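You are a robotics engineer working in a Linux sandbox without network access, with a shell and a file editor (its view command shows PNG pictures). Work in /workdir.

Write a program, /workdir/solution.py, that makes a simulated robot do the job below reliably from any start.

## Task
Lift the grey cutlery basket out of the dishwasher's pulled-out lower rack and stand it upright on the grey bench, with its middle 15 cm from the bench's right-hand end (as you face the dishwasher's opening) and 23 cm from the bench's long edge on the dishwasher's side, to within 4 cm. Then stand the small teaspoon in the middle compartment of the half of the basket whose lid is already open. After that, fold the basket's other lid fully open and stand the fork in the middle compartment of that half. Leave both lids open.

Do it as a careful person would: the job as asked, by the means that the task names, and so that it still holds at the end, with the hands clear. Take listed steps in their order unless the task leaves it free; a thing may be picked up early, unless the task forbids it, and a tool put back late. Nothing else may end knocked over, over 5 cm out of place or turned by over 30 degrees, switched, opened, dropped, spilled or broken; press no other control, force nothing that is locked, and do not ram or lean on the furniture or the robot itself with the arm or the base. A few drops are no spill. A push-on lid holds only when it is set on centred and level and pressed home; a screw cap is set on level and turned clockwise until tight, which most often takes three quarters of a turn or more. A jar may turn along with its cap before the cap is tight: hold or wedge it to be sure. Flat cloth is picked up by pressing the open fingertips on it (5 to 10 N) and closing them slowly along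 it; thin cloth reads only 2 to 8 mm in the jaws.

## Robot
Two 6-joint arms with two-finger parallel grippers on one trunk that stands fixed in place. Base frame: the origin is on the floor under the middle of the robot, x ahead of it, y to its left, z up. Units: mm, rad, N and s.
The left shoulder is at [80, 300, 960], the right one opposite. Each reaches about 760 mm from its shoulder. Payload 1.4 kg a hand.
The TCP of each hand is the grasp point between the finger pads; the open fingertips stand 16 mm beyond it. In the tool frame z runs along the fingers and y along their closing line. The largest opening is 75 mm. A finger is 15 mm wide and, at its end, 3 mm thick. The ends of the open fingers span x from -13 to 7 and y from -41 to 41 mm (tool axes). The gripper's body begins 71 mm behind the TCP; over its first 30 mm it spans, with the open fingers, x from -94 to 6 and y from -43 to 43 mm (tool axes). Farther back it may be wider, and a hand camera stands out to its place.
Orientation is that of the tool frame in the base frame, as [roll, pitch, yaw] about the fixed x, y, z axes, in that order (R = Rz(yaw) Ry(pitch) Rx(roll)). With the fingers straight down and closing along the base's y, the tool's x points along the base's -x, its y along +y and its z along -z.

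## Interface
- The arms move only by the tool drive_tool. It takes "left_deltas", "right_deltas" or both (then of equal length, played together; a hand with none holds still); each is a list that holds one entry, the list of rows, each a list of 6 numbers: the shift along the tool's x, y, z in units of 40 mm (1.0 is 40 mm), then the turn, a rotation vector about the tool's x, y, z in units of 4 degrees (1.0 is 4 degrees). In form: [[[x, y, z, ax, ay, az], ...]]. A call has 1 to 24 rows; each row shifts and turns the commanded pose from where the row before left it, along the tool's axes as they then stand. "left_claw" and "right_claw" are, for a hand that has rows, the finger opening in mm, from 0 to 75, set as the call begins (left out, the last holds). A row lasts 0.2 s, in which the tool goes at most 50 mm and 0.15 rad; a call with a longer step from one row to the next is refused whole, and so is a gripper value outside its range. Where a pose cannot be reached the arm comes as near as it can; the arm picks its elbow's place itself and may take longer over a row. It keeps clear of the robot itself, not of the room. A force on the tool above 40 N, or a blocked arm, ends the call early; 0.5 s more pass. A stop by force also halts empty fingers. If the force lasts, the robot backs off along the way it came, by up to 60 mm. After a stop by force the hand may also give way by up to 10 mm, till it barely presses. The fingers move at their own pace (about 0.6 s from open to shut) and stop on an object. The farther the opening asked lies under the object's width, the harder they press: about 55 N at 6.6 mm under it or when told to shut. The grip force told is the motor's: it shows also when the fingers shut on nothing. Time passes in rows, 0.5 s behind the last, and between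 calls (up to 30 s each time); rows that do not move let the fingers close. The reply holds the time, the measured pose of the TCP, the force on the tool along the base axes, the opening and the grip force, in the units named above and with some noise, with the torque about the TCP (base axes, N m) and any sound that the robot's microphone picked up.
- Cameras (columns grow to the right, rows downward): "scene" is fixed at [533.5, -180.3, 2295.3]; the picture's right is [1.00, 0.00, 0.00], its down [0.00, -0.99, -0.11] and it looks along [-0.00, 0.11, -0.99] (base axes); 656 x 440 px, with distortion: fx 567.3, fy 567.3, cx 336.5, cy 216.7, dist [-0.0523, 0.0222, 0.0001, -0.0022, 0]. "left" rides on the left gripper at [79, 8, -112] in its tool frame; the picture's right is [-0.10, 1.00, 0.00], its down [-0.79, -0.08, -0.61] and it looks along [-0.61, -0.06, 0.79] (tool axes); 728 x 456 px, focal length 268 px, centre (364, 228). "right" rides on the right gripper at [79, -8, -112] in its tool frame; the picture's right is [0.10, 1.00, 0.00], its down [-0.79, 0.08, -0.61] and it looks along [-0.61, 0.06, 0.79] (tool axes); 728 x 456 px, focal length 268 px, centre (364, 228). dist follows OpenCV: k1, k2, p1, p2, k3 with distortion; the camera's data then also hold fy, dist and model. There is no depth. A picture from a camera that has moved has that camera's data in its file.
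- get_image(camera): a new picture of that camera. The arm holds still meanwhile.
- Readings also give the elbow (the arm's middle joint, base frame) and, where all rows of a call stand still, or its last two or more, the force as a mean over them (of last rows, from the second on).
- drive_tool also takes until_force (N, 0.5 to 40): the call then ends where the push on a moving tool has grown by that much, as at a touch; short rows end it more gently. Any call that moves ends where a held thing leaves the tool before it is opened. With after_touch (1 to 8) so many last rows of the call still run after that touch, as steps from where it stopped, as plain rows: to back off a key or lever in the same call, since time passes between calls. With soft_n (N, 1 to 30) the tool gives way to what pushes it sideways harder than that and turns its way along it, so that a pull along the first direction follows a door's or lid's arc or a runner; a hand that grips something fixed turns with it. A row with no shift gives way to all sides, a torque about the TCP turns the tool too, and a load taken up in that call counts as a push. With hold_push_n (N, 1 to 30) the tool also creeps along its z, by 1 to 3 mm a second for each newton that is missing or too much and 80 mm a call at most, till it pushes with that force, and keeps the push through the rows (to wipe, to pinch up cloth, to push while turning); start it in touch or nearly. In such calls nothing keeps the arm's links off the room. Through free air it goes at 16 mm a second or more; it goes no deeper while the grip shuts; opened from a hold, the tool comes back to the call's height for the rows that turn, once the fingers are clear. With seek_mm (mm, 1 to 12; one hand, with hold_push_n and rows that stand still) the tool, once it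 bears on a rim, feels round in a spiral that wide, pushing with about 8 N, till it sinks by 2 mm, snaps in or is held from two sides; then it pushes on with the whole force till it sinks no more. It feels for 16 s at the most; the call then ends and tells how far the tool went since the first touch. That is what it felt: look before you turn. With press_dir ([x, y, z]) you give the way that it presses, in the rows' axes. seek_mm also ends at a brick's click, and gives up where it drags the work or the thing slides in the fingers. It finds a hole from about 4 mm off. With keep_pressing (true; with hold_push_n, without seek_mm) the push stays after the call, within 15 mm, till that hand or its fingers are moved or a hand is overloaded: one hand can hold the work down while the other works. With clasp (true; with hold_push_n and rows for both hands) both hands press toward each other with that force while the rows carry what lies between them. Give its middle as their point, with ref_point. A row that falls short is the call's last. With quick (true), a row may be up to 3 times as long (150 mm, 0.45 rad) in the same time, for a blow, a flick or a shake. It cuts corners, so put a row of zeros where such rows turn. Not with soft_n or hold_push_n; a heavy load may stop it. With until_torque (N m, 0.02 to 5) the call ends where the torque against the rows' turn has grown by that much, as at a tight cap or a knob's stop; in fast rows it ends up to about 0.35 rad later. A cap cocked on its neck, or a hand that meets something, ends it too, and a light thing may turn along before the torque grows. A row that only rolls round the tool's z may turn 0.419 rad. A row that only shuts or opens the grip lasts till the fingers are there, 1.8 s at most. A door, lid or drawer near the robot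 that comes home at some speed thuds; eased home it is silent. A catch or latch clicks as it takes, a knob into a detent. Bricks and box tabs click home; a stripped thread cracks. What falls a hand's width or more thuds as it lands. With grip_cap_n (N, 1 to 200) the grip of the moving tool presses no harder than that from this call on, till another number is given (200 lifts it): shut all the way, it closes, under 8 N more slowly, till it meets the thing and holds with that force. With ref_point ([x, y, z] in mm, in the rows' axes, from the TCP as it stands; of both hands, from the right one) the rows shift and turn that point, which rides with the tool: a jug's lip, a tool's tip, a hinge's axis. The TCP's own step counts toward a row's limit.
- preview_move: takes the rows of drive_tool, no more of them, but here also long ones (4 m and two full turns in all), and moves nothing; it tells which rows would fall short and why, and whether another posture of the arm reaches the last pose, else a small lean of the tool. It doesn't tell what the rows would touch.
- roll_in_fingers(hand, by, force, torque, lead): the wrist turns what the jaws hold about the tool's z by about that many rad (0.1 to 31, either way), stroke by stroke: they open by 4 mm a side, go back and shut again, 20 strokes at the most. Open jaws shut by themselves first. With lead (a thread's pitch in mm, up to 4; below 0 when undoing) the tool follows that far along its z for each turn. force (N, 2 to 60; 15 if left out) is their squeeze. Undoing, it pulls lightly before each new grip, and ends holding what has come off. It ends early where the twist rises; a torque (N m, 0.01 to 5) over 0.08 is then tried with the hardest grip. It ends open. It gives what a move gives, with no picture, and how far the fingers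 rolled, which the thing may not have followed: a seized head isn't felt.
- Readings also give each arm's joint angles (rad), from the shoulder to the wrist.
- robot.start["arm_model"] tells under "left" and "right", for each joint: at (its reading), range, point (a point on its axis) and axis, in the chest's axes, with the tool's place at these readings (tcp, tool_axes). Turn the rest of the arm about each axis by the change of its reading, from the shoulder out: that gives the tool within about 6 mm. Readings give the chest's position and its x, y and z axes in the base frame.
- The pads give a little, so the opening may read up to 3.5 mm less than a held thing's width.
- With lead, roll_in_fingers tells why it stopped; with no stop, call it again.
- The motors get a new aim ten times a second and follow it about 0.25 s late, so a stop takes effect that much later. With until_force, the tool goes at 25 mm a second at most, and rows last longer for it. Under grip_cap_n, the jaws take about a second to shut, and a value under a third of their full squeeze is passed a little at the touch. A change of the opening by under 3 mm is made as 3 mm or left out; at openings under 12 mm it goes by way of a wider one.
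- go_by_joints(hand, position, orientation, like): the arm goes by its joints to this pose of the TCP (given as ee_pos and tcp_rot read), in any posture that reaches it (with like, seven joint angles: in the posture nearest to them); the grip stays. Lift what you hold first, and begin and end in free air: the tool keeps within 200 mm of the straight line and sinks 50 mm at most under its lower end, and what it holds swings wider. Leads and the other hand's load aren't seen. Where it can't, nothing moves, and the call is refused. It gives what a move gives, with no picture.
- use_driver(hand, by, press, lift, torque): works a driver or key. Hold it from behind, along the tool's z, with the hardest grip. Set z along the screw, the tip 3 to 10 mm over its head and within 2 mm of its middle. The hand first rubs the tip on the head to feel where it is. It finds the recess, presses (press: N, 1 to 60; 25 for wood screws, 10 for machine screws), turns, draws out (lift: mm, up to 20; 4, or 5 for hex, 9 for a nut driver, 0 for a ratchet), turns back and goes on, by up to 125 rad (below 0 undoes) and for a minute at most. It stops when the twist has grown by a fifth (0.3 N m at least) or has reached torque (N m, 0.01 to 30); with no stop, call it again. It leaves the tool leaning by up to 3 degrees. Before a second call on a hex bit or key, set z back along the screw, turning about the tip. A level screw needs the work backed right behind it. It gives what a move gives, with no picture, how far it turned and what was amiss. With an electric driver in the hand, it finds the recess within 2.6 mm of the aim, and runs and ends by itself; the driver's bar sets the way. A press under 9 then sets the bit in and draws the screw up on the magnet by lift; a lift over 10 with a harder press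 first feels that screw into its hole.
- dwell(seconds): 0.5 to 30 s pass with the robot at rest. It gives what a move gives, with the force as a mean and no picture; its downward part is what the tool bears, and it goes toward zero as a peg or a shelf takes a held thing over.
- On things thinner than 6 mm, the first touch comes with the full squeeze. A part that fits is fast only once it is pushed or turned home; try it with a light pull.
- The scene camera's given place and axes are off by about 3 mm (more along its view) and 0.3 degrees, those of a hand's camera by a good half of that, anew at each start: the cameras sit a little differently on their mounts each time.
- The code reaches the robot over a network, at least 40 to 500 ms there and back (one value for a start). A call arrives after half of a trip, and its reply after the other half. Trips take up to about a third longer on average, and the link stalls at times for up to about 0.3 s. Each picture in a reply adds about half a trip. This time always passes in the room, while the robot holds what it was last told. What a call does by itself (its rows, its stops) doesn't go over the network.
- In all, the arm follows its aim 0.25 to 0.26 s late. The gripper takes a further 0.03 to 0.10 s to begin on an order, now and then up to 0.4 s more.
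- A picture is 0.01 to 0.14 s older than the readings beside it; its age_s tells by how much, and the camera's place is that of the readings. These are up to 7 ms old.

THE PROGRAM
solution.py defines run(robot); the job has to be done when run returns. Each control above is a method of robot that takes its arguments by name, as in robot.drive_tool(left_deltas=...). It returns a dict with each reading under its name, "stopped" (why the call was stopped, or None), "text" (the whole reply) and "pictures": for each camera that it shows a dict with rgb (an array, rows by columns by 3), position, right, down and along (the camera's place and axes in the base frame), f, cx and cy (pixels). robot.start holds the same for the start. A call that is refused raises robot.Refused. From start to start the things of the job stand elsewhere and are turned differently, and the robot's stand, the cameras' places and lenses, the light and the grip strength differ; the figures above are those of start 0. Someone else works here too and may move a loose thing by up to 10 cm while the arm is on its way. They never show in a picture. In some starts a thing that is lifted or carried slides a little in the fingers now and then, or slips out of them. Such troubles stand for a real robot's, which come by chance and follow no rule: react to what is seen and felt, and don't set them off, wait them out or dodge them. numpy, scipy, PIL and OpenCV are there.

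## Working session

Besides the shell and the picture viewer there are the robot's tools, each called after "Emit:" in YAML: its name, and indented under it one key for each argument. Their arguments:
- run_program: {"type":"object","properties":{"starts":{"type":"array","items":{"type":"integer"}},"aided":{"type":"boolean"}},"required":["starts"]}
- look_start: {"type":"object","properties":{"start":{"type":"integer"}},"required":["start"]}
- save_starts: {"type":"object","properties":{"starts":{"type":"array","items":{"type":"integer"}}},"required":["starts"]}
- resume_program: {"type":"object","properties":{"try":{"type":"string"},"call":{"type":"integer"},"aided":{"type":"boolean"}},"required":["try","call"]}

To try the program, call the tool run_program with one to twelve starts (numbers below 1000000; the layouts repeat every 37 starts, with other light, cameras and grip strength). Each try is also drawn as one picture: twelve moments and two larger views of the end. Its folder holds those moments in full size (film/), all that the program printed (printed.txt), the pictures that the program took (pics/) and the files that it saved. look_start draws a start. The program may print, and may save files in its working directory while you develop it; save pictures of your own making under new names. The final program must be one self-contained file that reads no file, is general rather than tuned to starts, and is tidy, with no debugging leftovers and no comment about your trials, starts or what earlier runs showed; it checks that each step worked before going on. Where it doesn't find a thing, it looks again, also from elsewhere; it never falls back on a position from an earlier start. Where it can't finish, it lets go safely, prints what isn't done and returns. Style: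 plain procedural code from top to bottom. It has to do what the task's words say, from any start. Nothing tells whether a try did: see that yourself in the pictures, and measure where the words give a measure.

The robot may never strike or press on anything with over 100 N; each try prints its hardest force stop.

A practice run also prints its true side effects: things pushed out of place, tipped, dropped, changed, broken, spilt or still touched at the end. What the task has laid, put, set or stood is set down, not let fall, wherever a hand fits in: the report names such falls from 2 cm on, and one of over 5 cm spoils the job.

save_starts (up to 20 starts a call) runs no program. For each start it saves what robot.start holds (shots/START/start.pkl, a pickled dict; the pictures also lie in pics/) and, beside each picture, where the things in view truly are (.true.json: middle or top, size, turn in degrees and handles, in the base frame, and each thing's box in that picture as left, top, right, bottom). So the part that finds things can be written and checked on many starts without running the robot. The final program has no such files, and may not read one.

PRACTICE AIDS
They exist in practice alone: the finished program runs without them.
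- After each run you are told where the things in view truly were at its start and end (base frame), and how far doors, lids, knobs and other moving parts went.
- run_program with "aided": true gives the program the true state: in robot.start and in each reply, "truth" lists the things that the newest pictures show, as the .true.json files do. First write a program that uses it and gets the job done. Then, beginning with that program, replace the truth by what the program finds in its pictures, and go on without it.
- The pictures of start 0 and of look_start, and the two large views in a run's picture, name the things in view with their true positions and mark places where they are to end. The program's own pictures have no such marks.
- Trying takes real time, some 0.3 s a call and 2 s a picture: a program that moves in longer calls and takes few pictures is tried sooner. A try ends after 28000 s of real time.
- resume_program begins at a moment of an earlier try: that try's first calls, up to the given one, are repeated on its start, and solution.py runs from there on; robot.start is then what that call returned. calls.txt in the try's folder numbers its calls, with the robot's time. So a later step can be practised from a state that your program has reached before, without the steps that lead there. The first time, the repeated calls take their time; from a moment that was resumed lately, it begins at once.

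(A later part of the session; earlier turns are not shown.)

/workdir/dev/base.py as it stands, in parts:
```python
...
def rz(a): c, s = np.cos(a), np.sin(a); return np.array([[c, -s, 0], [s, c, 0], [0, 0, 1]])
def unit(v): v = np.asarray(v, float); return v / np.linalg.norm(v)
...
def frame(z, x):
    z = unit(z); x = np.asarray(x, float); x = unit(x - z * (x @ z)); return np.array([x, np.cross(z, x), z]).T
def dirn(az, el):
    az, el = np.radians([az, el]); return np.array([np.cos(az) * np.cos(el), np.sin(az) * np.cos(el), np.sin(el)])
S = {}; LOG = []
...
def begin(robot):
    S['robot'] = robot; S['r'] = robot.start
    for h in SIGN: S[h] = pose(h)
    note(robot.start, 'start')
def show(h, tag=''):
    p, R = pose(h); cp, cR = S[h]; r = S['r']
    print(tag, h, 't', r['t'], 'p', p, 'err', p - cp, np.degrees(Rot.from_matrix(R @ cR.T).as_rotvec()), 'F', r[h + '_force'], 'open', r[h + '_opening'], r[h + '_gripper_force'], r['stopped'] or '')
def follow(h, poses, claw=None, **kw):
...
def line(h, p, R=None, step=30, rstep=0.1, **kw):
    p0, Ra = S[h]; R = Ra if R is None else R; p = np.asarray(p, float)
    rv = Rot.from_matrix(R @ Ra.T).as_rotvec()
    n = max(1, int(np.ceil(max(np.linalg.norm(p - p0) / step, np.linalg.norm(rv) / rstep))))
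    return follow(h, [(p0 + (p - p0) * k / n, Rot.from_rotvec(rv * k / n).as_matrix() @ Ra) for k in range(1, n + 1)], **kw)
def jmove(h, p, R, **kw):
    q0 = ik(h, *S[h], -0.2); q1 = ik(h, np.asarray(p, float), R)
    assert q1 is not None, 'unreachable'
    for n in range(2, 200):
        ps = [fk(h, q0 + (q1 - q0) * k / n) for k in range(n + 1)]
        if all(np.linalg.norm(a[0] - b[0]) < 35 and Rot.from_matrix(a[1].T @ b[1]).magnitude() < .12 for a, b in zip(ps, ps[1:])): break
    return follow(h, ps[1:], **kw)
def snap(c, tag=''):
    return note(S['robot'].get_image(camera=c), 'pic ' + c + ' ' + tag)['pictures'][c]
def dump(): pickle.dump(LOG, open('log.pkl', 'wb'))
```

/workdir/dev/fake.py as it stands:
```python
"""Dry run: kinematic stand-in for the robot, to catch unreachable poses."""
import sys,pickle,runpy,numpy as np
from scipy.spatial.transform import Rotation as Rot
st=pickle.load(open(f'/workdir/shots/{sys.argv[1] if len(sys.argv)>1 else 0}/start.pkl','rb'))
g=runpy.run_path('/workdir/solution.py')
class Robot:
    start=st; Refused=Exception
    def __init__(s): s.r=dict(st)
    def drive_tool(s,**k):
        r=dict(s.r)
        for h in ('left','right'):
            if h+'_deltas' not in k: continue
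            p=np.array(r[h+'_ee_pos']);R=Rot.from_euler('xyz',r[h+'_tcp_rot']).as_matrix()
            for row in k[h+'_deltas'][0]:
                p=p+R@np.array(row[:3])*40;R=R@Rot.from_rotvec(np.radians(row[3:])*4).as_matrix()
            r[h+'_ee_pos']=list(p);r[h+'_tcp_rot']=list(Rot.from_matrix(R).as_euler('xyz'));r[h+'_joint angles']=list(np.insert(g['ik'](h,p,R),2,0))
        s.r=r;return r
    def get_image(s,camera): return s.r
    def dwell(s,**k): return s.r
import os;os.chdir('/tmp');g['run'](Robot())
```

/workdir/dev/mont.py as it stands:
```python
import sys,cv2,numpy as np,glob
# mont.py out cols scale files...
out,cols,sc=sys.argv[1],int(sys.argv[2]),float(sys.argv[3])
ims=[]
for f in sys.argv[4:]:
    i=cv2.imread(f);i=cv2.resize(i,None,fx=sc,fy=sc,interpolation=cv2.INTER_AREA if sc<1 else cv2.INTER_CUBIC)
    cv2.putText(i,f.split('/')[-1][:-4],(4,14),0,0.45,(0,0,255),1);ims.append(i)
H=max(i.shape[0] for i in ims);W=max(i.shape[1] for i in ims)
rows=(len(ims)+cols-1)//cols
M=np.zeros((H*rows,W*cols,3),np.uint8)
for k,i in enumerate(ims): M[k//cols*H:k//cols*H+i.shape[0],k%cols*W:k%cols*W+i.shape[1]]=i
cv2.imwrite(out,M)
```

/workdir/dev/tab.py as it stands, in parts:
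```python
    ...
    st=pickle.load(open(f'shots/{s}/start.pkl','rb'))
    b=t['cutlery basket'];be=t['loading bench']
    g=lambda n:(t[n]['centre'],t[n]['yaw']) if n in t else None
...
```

View /workdir/view/a.png

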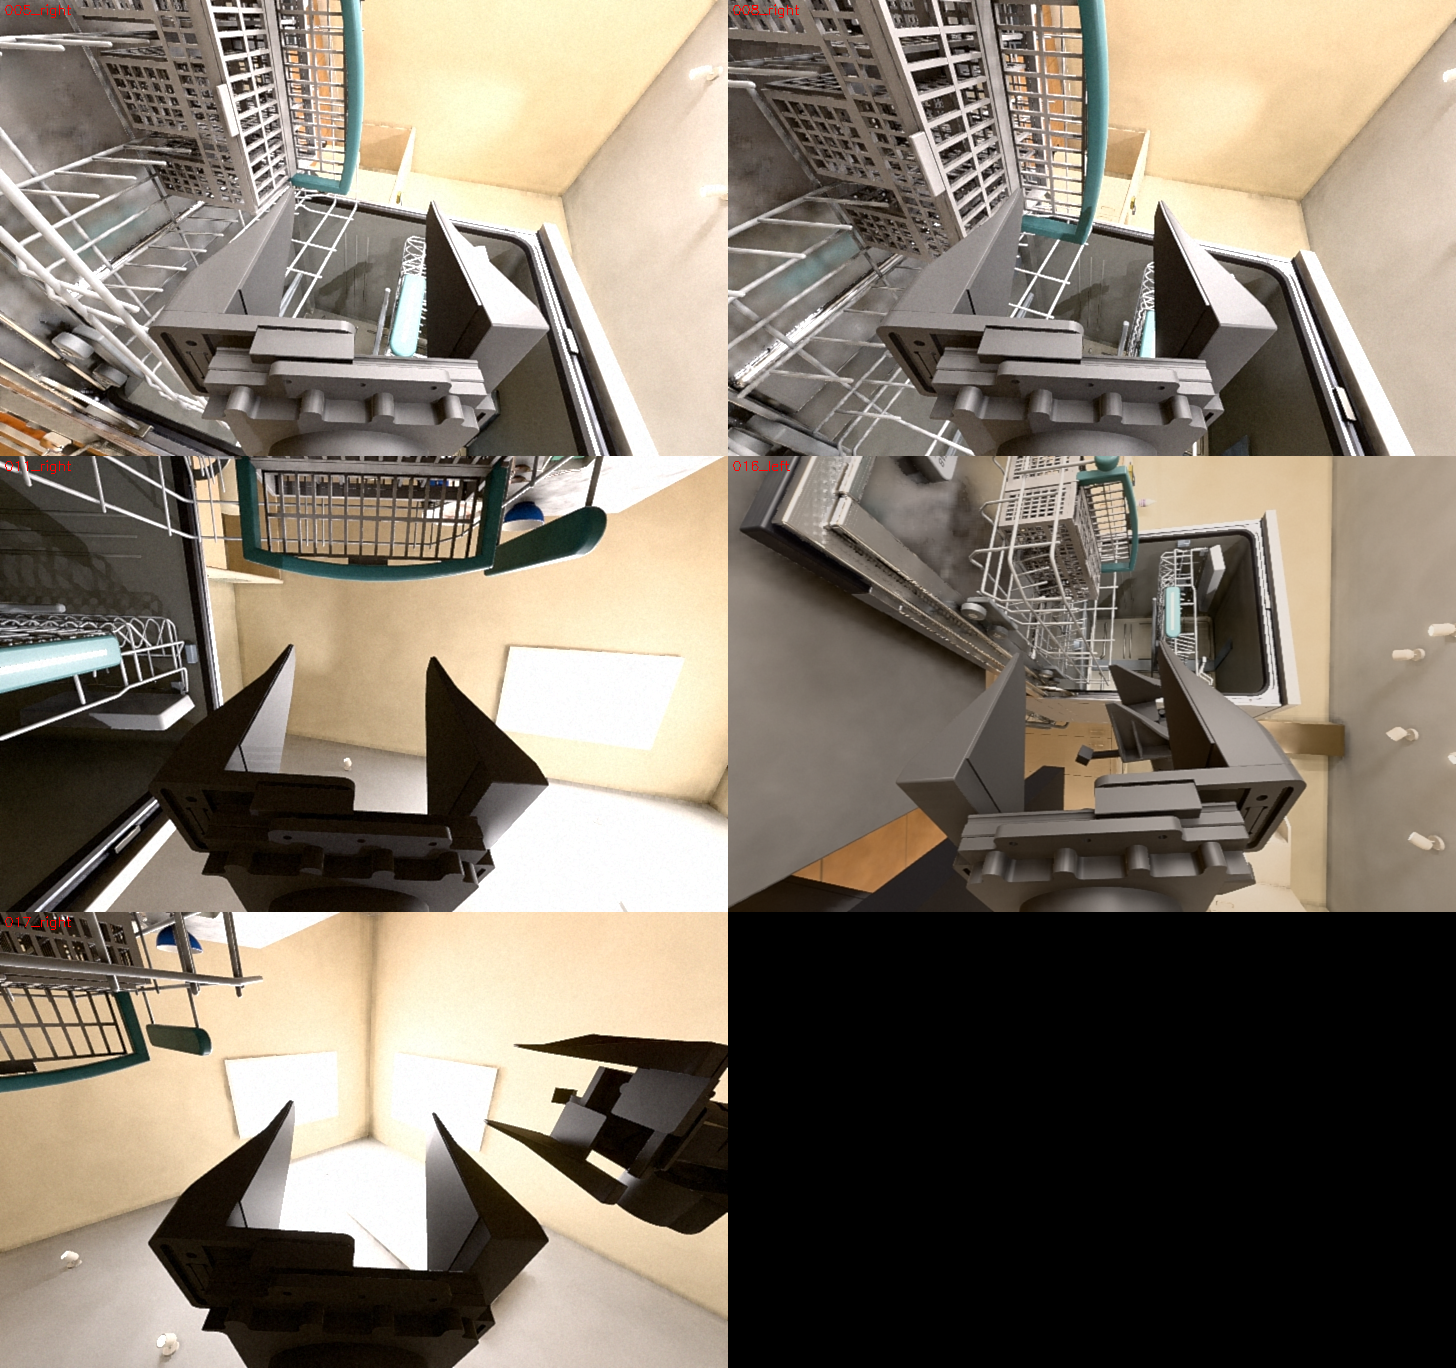

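View /workdir/runs/004_start0/film.png

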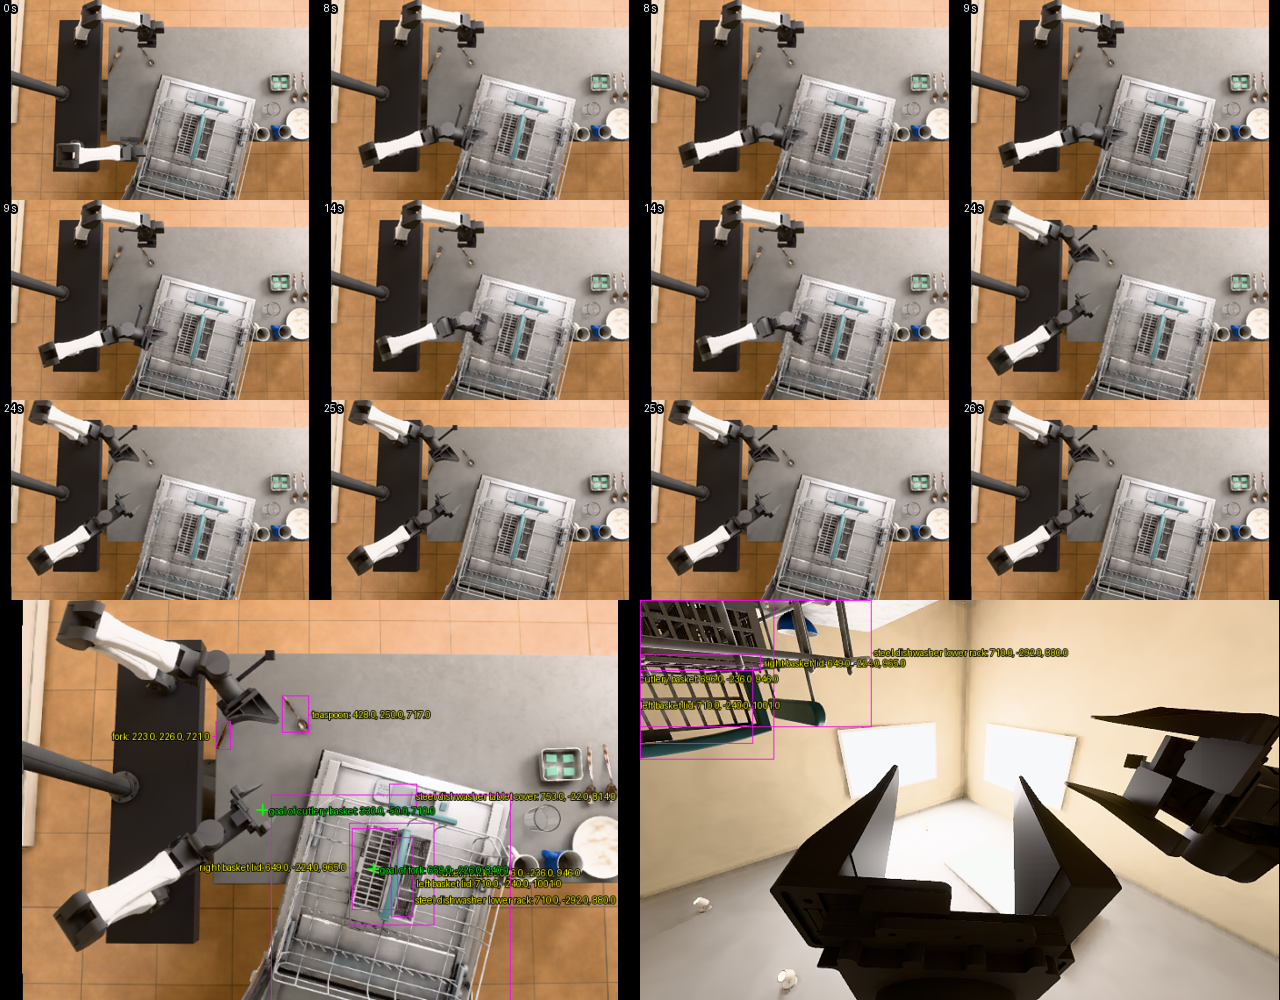

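```bash
cd /workdir; cat > dev/viz.py <<'E'
import sys; sys.path.insert(0,'/workdir/dev')
from base import *
def camR(c): return np.array([c['right'],c['down'],c['along']])
def proj(c,P):
    X=(np.asarray(P,float)-c['position'])@camR(c).T
    x=X[...,0]/X[...,2];y=X[...,1]/X[...,2]
    if 'dist' in c:
        k1,k2,p1,p2,k3=c['dist'];r2=x*x+y*y;g=1+k1*r2+k2*r2**2+k3*r2**3
        x,y=x*g+2*p1*x*y+p2*(r2+2*x*x),y*g+p1*(r2+2*y*y)+2*p2*x*y
    return np.stack([c['f']*x+c['cx'],c.get('fy',c['f'])*y+c['cy']],-1)
def rays(c,uv):
    uv=np.asarray(uv,float).reshape(-1,2)
    K=np.array([[c['f'],0,c['cx']],[0,c.get('fy',c['f']),c['cy']],[0,0,1]])
    n=cv2.undistortPoints(uv[:,None],K,np.array(c.get('dist',np.zeros(5)),float))[:,0]
    return np.c_[n,np.ones(len(n))]@camR(c)
def onplane(c,uv,z):
    d=rays(c,uv);return c['position']+d*((z-c['position'][2])/d[:,2])[:,None]
def draw(img,c,P,col=(0,0,255),sc=1):
    P=np.asarray(P,float);Q=np.concatenate([np.linspace(a,b,12) for a,b in zip(P,P[1:])]) if len(P)>1 else P
    ok=(Q-c['position'])@c['along']>5
    uv=(proj(c,Q[ok])+.5)*sc-.5
    if len(uv)>1: cv2.polylines(img,[np.int32(np.clip(uv,-1e4,1e4)*16)],False,col,1,cv2.LINE_AA,4)
    elif len(uv): cv2.circle(img,tuple(np.int32(uv[0]*16).tolist()),32,col,-1,cv2.LINE_AA,4)
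def big(c,sc=1): return cv2.resize(np.ascontiguousarray(c['rgb'][:,:,::-1]),None,fx=sc,fy=sc,interpolation=cv2.INTER_CUBIC)
def pics(run):
    L=pickle.load(open(f'/workdir/runs/{run}/log.pkl','rb'));out=[]
    for tag,cmd,r in L:
        for n,c in r.get('pictures',{}).items(): out.append((n,tag,c,r,cmd))
    return out
def grid(ims,cols):
    H=max(i.shape[0] for i in ims);W=max(i.shape[1] for i in ims)
    M=np.zeros((H*((len(ims)+cols-1)//cols),W*cols,3),np.uint8)
    for k,i in enumerate(ims): M[k//cols*H:k//cols*H+i.shape[0],k%cols*W:k%cols*W+i.shape[1]]=i
    return M
E
python3 - <<'E'
import sys; sys.path.insert(0,'dev')
from viz import *
P=[p for p in pics('004_start0') if p[0]=='right'][1:4]
B=rz(np.radians(165));o=np.array([696,-236,837.])
ims=[]
for n,t,c,r,_ in P:
    im=big(c,2)
    for L in ([[0,-113,128],[0,-113,200],[0,0,219],[0,113,200],[0,113,128]],[[68,-110,128],[68,110,128],[-68,110,128],[-68,-110,128],[68,-110,128]]):
        draw(im,c,np.array(L)@B.T+o,sc=2)
    ims.append(im[:560,100:1000] if len(ims)<2 else im[:400,400:1300])
cv2.imwrite('view/a.png',grid(ims,2))
E
```

```text
(no output)
```

View /workdir/view/a.png

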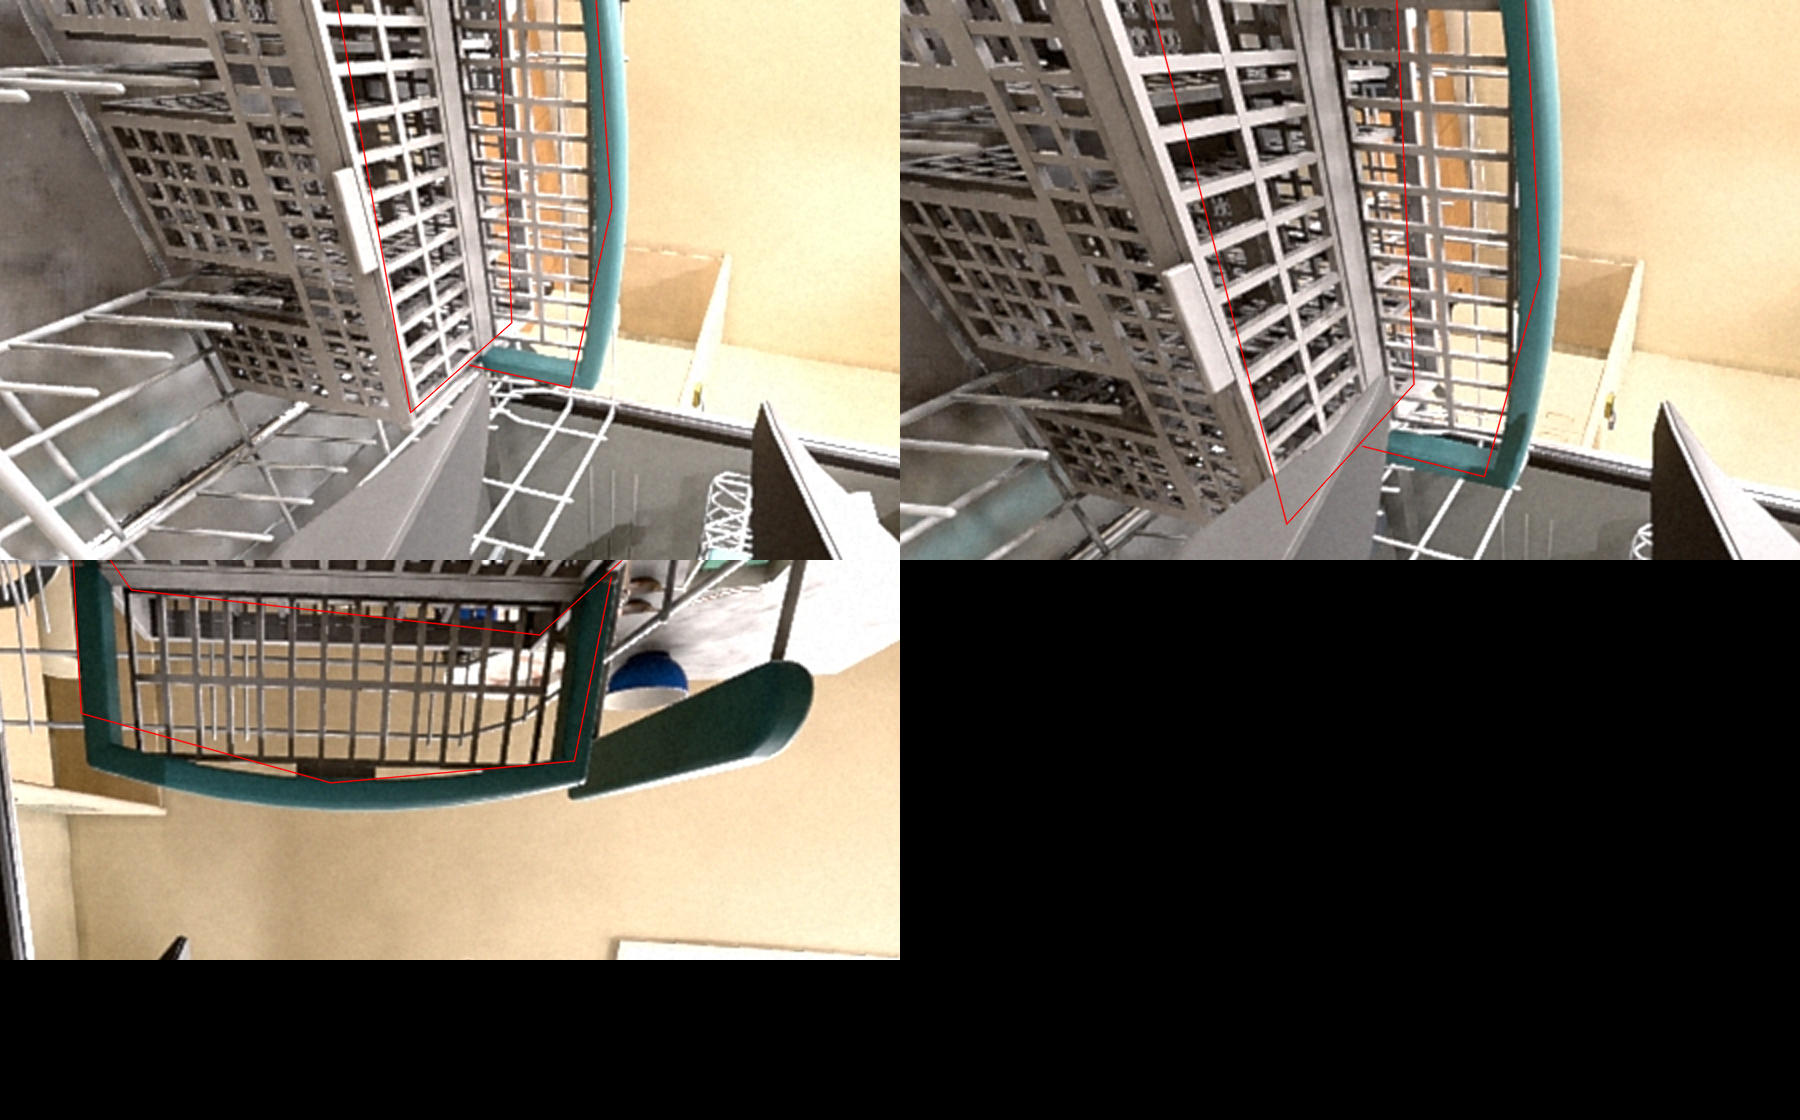

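```bash
cd /workdir; cat >> dev/viz.py <<'E'
import json
def shot(s):
    st=pickle.load(open(f'/workdir/shots/{s}/start.pkl','rb'));t={}
    for c in ('left','right','scene'): t.update({x['name']:x for x in json.load(open(f'/workdir/shots/{s}/pics/000_{c}.true.json'))['things']})
    return st,t
def world(t):
    "rotation, shift taking start-0 coordinates to this start's base frame"
    b=t['loading bench'];R=rz(np.radians(b['yaw']+180));return R,np.array(b['top'])-R@[1000,85,710]
def warp(c,P):
    uv=proj(c,P).astype(np.float32);im=cv2.remap(c['rgb'],uv[...,0],uv[...,1],cv2.INTER_LINEAR).astype(np.float32)
    H,W=c['rgb'].shape[:2];ok=(uv[...,0]>0)&(uv[...,0]<W-1)&(uv[...,1]>0)&(uv[...,1]<H-1)
    return im,ok
def plane(x0,x1,y0,y1,z,res):
    X,Y=np.meshgrid(np.arange(x0,x1,res),np.arange(y1,y0,-res));return np.stack([X,Y,np.full_like(X,z)],-1).astype(float)
def ticks(im,x0,y1,res,step=100):
    im=np.ascontiguousarray(im)
    for x in range(int(np.ceil(x0/step)*step),int(x0+im.shape[1]*res),step):
        cv2.putText(im,str(x),(int((x-x0)/res),10),0,.35,(0,255,255));
        for y in range(int(y1//step*step),int(y1-im.shape[0]*res),-step):
            cv2.drawMarker(im,(int((x-x0)/res),int((y1-y)/res)),(0,0,255),cv2.MARKER_CROSS,7);cv2.putText(im,str(y),(0,int((y1-y)/res)),0,.35,(0,255,255))
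    return im
E
python3 - <<'E'
import sys; sys.path.insert(0,'dev')
from viz import *
SH=[shot(s) for s in range(37)]
out=[]
for z in (710,790,893,965):
    P=plane(-150,1100,-700,520,z,2.);acc=[]
    for st,t in SH:
        R,o=world(t)
        if z==893: R,o=np.eye(3),np.zeros(3)
        im,ok=warp(st['pictures']['scene'],P@R.T+o);im*=120/np.median(st['pictures']['scene']['rgb']);im[~ok]=np.nan;acc.append(im)
    m=np.nan_to_num(np.nanmedian(acc,0)).clip(0,255).astype(np.uint8)[:,:,::-1]
    out.append(ticks(m,-150,520,2.))
cv2.imwrite('view/a.png',grid(out,2))
E
```

```text
(no output)
```

View /workdir/view/a.png

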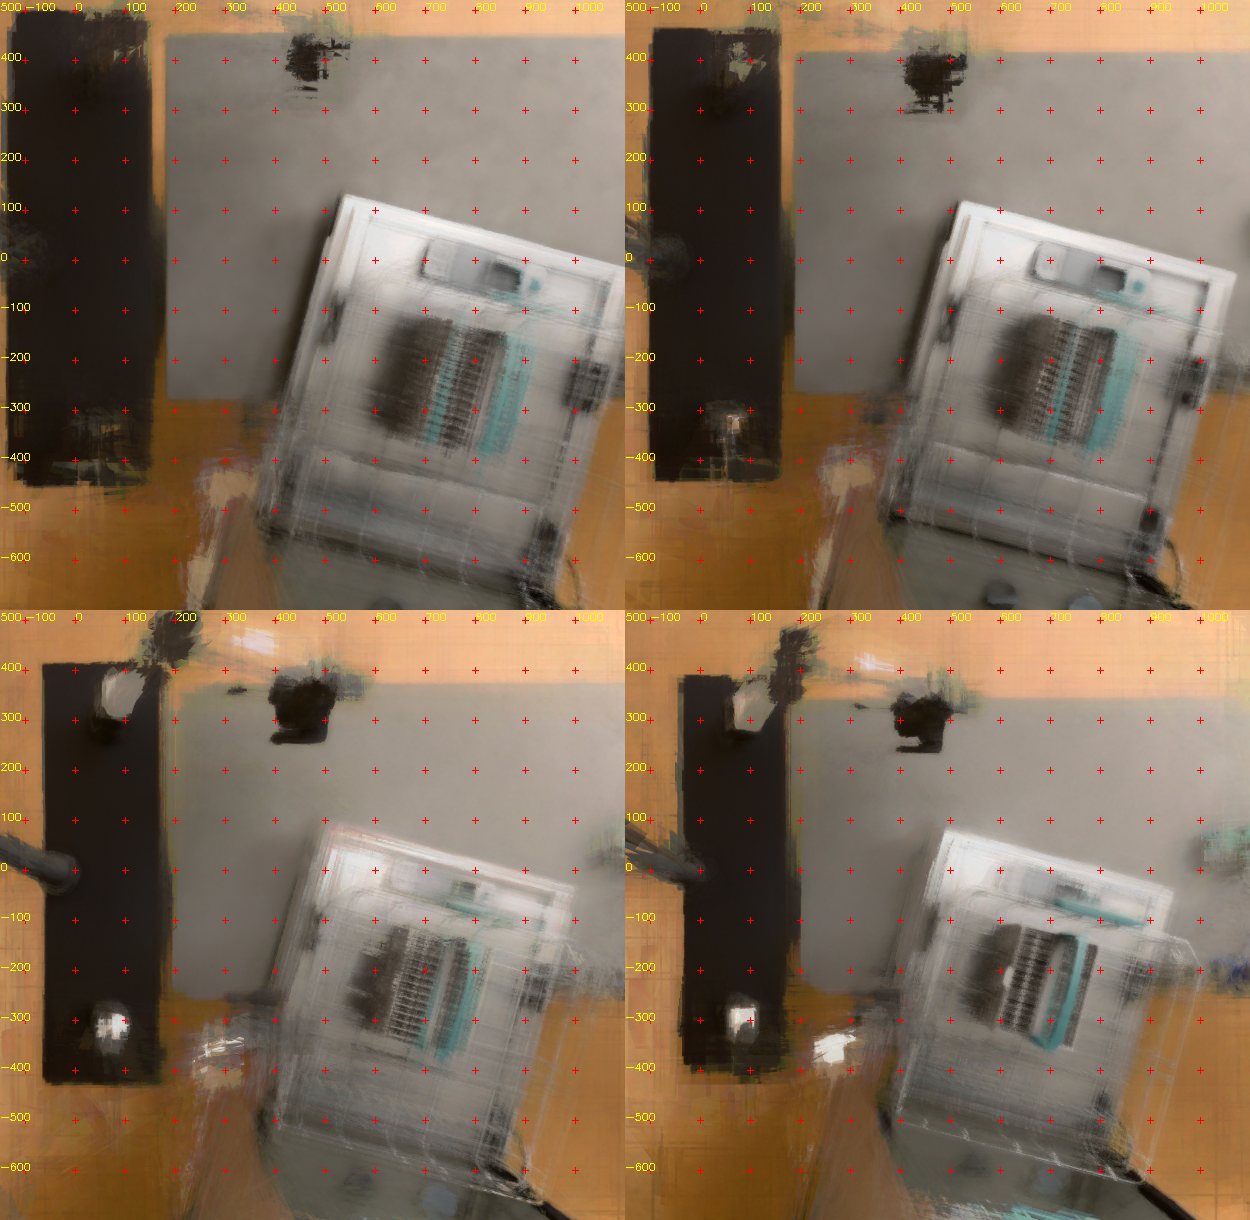

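```bash
cd /workdir; cat > dev/e2.py <<'E'
def look(c, t, up):
    "tool pose that puts the camera at c looking at t; up = rough tool x"
    a = unit(np.array(t, float) - c); x = np.array(up, float); x = unit(x - a * (x @ a))
    z = a * .79 + x * .61; R = frame(z, x)
    return np.array(c) - R @ [79, 0, -112], R
def run(robot):
    begin(robot)
    try:
        h='right'
        line(h,[280,-300,1000]); jmove(h,[330,-280,1130],frame(dirn(0,-40),dirn(0,-90)))
        z=dirn(-15,-25); R=frame(z,dirn(75,0)); bar=np.array([696,-236,1049.+6])
        jmove(h,bar-z*150+[0,0,10],R); show(h,'pre'); snap('right')
        line(h,bar-z*70,claw=55); show(h,'pre'); snap('right')
        line(h,bar-z*6,step=15); show(h,'at'); snap('right')
        follow(h,[S[h]],claw=0); show(h,'shut'); snap('right')
        line(h,S[h][0]+[0,0,30],step=10); show(h,'lift'); snap('right')
        line(h,S[h][0]+[-15,4,130],step=15); show(h,'lift'); snap('right'); snap('scene')
        line(h,[560,-200,1215],step=20)
        R2=frame(dirn(75,-25),dirn(165,0))
        jmove(h,[318,-50,1200],R2); show(h,'over'); snap('scene'); snap('right')
        line(h,[318,-50,960],step=20); show(h,'low'); snap('scene'); snap('right')
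        for k in range(6):
            line(h,S[h][0]+[0,0,-8],step=4); show(h,'down')
        snap('right'); snap('scene')
        follow(h,[S[h]],claw=50); show(h,'open'); snap('right')
        line(h,S[h][0]-R2[:,2]*70); show(h,'back'); snap('right'); snap('scene')
    finally: dump()
E
cat dev/base.py dev/e2.py > solution.py; python3 dev/fake.py | cut -c1-80 | tail -5
```

```text
pre right t 0.0 p [ 564.7 -200.8 1128.4] err [0. 0. 0.] [-0. -0.  0.] F [-0.9, 0
pre right t 0.0 p [ 634.7 -219.6 1084.6] err [0. 0. 0.] [-0. -0.  0.] F [-0.9, 0
at right t 0.0 p [ 690.7 -234.6 1057.5] err [0. 0. 0.] [-0. -0.  0.] F [-0.9, 0.
shut right t 0.0 p [ 690.7 -234.6 1057.5] err [0. 0. 0.] [-0. -0.  0.] F [-0.9, 
lift right t 0.0 p [ 690.7 -234.6 1087.5] err [0. 0. 0.] [-0. -0.  0.] F [-0.9, Traceback (most recent call last):
  File "/workdir/dev/fake.py", line 20, in <module>
    import os;os.chdir('/tmp');g['run'](Robot())
                               ~~~~~~~~^^^^^^^^^
  File "/workdir/solution.py", line 98, in run
    line(h,S[h][0]+[-15,4,130],step=15); show(h,'lift'); snap('right'); snap('scene')
    ~~~~^^^^^^^^^^^^^^^^^^^^^^^^^^^^^^^
  File "/workdir/solution.py", line 71, in line
    return follow(h, [(p0 + (p - p0) * k / n, Rot.from_rotvec(rv * k / n).as_matrix() @ Ra) for k in range(1, n + 1)], **kw)
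  File "/workdir/solution.py", line 58, in follow
    assert all(ik(h, *x) is not None for x in poses), 'path unreachable'
           ~~~^^^^^^^^^^^^^^^^^^^^^^^^^^^^^^^^^^^^^^
AssertionError: path unreachable
```

```bash
cd /workdir; sed -i 's/dirn(-15,-25)/dirn(-15,-15)/; s/dirn(75,-25)/dirn(75,-15)/' dev/e2.py; cat dev/base.py dev/e2.py > solution.py; python3 dev/fake.py | cut -c1-80 | tail -3
python3 - <<'E'
import sys; sys.path.insert(0,'dev')
from viz import *
SH=[shot(s) for s in range(37)]
out=[]
for z in (900,920,940,960,980,1000):
    B=rz(np.radians(-15));P=plane(-330,130,-150,230,z,1.)@B.T+[696,-236,0];acc=[]
    for st,t in SH:
        R,o=world(t)
        im,ok=warp(st['pictures']['scene'],P@R.T+o);im*=120/np.median(st['pictures']['scene']['rgb']);im[~ok]=np.nan;acc.append(im)
    m=np.nan_to_num(np.nanmean(acc,0)).clip(0,255).astype(np.uint8)[:,:,::-1]
    out.append(ticks(m,-330,230,1.))
cv2.imwrite('view/a.png',grid(out,3))
E
```

```text
down right t 0.0 p [318. -50. 912.] err [ 0. -0.  0.] [-0. -0.  0.] F [-0.9, 0.3
open right t 0.0 p [318. -50. 912.] err [ 0. -0.  0.] [-0. -0.  0.] F [-0.9, 0.3
back right t 0.0 p [ 300.5 -115.3  930.1] err [ 0. -0.  0.] [-0. -0.  0.] F [-0.
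```

View /workdir/view/a.png

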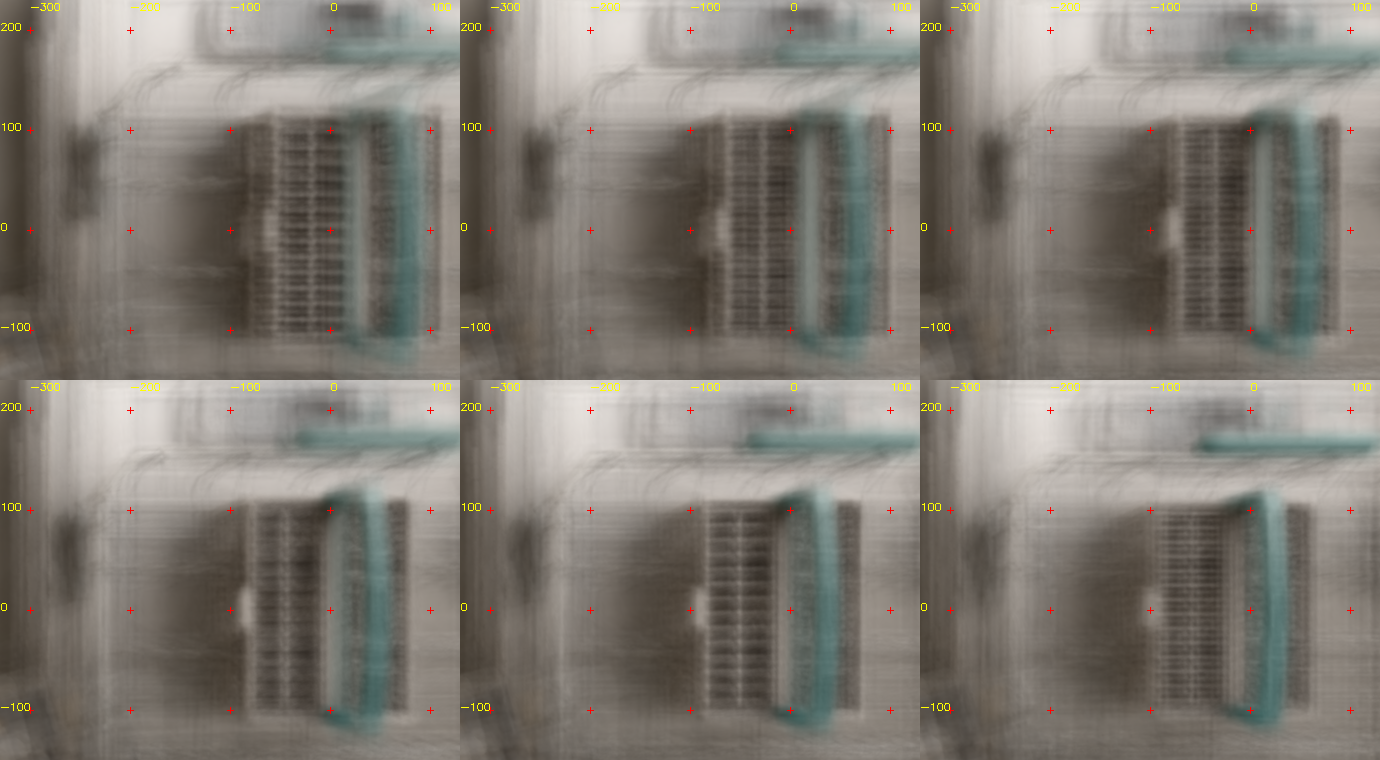

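Emit:
run_program:
  starts: [0]
  aided: true

```text
start 0: the program crashed; ended at 41 s after 32 calls; force stops 0; side effects: basket tipped; basket is still touched; picture: runs/005_start0/film.png
truly, at the start (base frame, mm): cutlery basket middle [696.0, -236.0, 946.0], turned 165.0 degrees; loading bench top [1000.0, 85.0, 710.0], turned -180.0 degrees; teaspoon middle [428.0, 250.0, 717.0], turned -57.0 degrees; right basket lid middle [649.0, -224.0, 965.0], turned to -0.0 degrees (shut 0.0, open 86.0); fork middle [223.0, 226.0, 721.0], turned 66.0 degrees; basket middle right well top [659.0, -226.0, 840.0], turned 165.0 degrees; steel dishwasher lower rack middle [710.0, -292.0, 880.0], slid to 525.0 (shut 0.0, open 525.0); left basket lid middle [710.0, -240.0, 1001.0], turned to 86.0 degrees (shut 0.0, open 86.0); steel dishwasher door middle [717.0, -266.0, 764.0], turned to 90.0 degrees (shut 0.0, open 90.0)
truly, at the end (base frame, mm): cutlery basket middle [363.0, -61.0, 939.0], turned -134.0 degrees; loading bench top [1000.0, 85.0, 710.0], turned -180.0 degrees; teaspoon middle [428.0, 250.0, 717.0], turned -57.0 degrees; right basket lid middle [319.0, -84.0, 922.0], turned to -0.0 degrees (shut 0.0, open 86.0); fork middle [223.0, 226.0, 721.0], turned 66.0 degrees; left basket lid middle [328.0, -29.0, 969.0], turned to 86.0 degrees (shut 0.0, open 86.0)
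truly, parts that move: right basket lid turns from 0 (shut) to 86 (open) degrees: -0 at the start, -0 to -0 on the way, -0 at the end; steel dishwasher lower rack slides from 0 (shut) to 525 (open) mm: 525 at the start, 525 to 525 on the way, 525 at the end; left basket lid turns from 0 (shut) to 86 (open) degrees: 86 at the start, 85.8 to 86 on the way, 86 at the end; steel dishwasher door turns from 0 (shut) to 90 (open) degrees: 90 at the start, 90 to 90 on the way, 90 at the end; steel dishwasher tablet cover slides from 0 (shut) to 66 (open) mm: 66 at the start, 66 to 66 on the way, 66 at the end; steel dishwasher cover release key slides from 0 (shut) to 2 (open) mm: -0 at the start, -0 to -0 on the way, -0 at the end
 1212.7]
right_tcp_rot: [1.794, 0.51, 2.473]
right_force: [1.1, -1.0, -0.4]
right_wrist_torque: [0.05, -0.1, -0.01]
right_opening: 13.3
right_gripper_force: 55.2
right_joint angles: [0.241, -0.236, 0.0, 1.778, 0.255, 1.031, 0.932]
right_elbow: [19.9, -309.9, 1217.0]
right joints allow a turn about the tool's z of: [1.047, -2.967]
chest position: [-0.2, -0.1, 960.0]
chest axes: [[1.0, 0.0, 0.0], [0.0, 1.0, 0.0], [0.0, 0.0, 1.0]]
stops so far: 1
stopped in row 14 (right hand): the arm was blocked; the commanded pose is now the measured one
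over right t 25.7 p [ 410.4  -94.6 1212.7] err [0. 0. 0.] [0. 0. 0.] F [1.1, -1.0, -0.4] open 13.3 55.2 stopped in row 14 (right hand): the arm was blocked; the commanded pose is now the measured one
low right t 30.1 p [ 294.   -27.  1063.6] err [-24.   23.  103.6] [ 10.5 -19.6   6.8] F [-8.5, -2.9, 11.9] open 15.1 55.2 
down right t 32.0 p [ 292.3  -26.6 1059.2] err [-25.7  23.4 107.2] [ 10.8 -20.8   7.1] F [-12.0, -2.8, 10.6] open 15.1 54.4 
down right t 33.2 p [ 290.4  -25.6 1054.3] err [-27.6  24.4 110.3] [ 11.1 -22.1   7.5] F [-13.1, -3.1, 11.3] open 15.1 55.1 
down right t 34.4 p [ 288.7  -26.1 1049.8] err [-29.3  23.9 113.8] [ 11.7 -23.4   7.4] F [-15.7, -6.2, 12.9] open 15.1 55.1 
down right t 35.5 p [ 287.3  -26.2 1045.4] err [-30.7  23.8 117.4] [ 12.3 -24.7   7.3] F [-20.8, -7.6, 13.3] open 15.1 54.5 
down right t 36.7 p [ 285.5  -26.8 1040.9] err [-32.5  23.2 120.9] [ 12.5 -26.    7.6] F [-22.9, -8.3, 15.6] open 15.1 55.2 
down right t 37.9 p [ 281.9  -21.5 1023.7] err [-36.1  28.5 111.7] [ 10.2 -25.4   9.1] F [-24.9, -6.1, 22.7] open 17.4 54.7 
open right t 40.3 p [267.5 -15.5 988.3] err [-50.5  34.5  76.3] [  8.  -17.3  13.2] F [-19.6, 0.3, 7.6] open 51.2 11.3 
Traceback (most recent call last):
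  File "solution.py", line 107, in run
    line(h,S[h][0]-R2[:,2]*70); show(h,'back'); snap('right'); snap('scene')
    ~~~~^^^^^^^^^^^^^^^^^^^^^^
  File "solution.py", line 71, in line
    return follow(h, [(p0 + (p - p0) * k / n, Rot.from_rotvec(rv * k / n).as_matrix() @ Ra) for k in range(1, n + 1)], **kw)
  File "solution.py", line 58, in follow
    assert all(ik(h, *x) is not None for x in poses), 'path unreachable'
           ~~~^^^^^^^^^^^^^^^^^^^^^^^^^^^^^^^^^^^^^^
AssertionError: path unreachable
```

```bash
cd /workdir; grep -E '^(pre|at|shut|lift|over)' runs/005_start0/printed.txt | cut -c1-170; python3 dev/mont.py view/a.png 3 0.85 $(ls runs/005_start0/pics/*.png | grep -v 000_ | head -12)
```

```text
pre right t 7.8 p [ 555.5 -199.4 1108.6] err [-0.5 -0.9  4.8] [-0.3 -0.4  0.3] F [0.6, 0.0, 2.7] open 74.9 0.0 
pre right t 9.6 p [ 626.9 -217.8 1072.6] err [-3.8  0.7 -0.5] [ 0.4  0.4 -0.3] F [-7.7, -0.4, -1.4] open 55.1 0.0 
at right t 12.0 p [ 688.6 -233.6 1060.6] err [-1.8  0.9  4. ] [ 0.4 -0.4 -0.1] F [0.4, 0.9, 0.1] open 55.1 0.0 
shut right t 13.8 p [ 691.5 -235.2 1070.9] err [ 1.1 -0.7 14.3] [-0.5 -2.6 -0.2] F [-4.2, -1.1, -1.2] open 13.5 55.0 
lift right t 15.6 p [ 690.8 -235.9 1073.1] err [  0.4  -1.4 -13.5] [-0.7  1.2 -0.2] F [-1.9, -0.9, -4.6] open 13.3 55.8 
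lift right t 18.5 p [ 673.6 -231.  1194.3] err [ -1.8  -0.5 -22.3] [-0.9  4.1  0.3] F [-10.0, -3.3, -9.1] open 13.3 54.2 
over right t 25.7 p [ 410.4  -94.6 1212.7] err [0. 0. 0.] [0. 0. 0.] F [1.1, -1.0, -0.4] open 13.3 55.2 stopped in row 14 (right hand): the arm was blocked; the commanded
```

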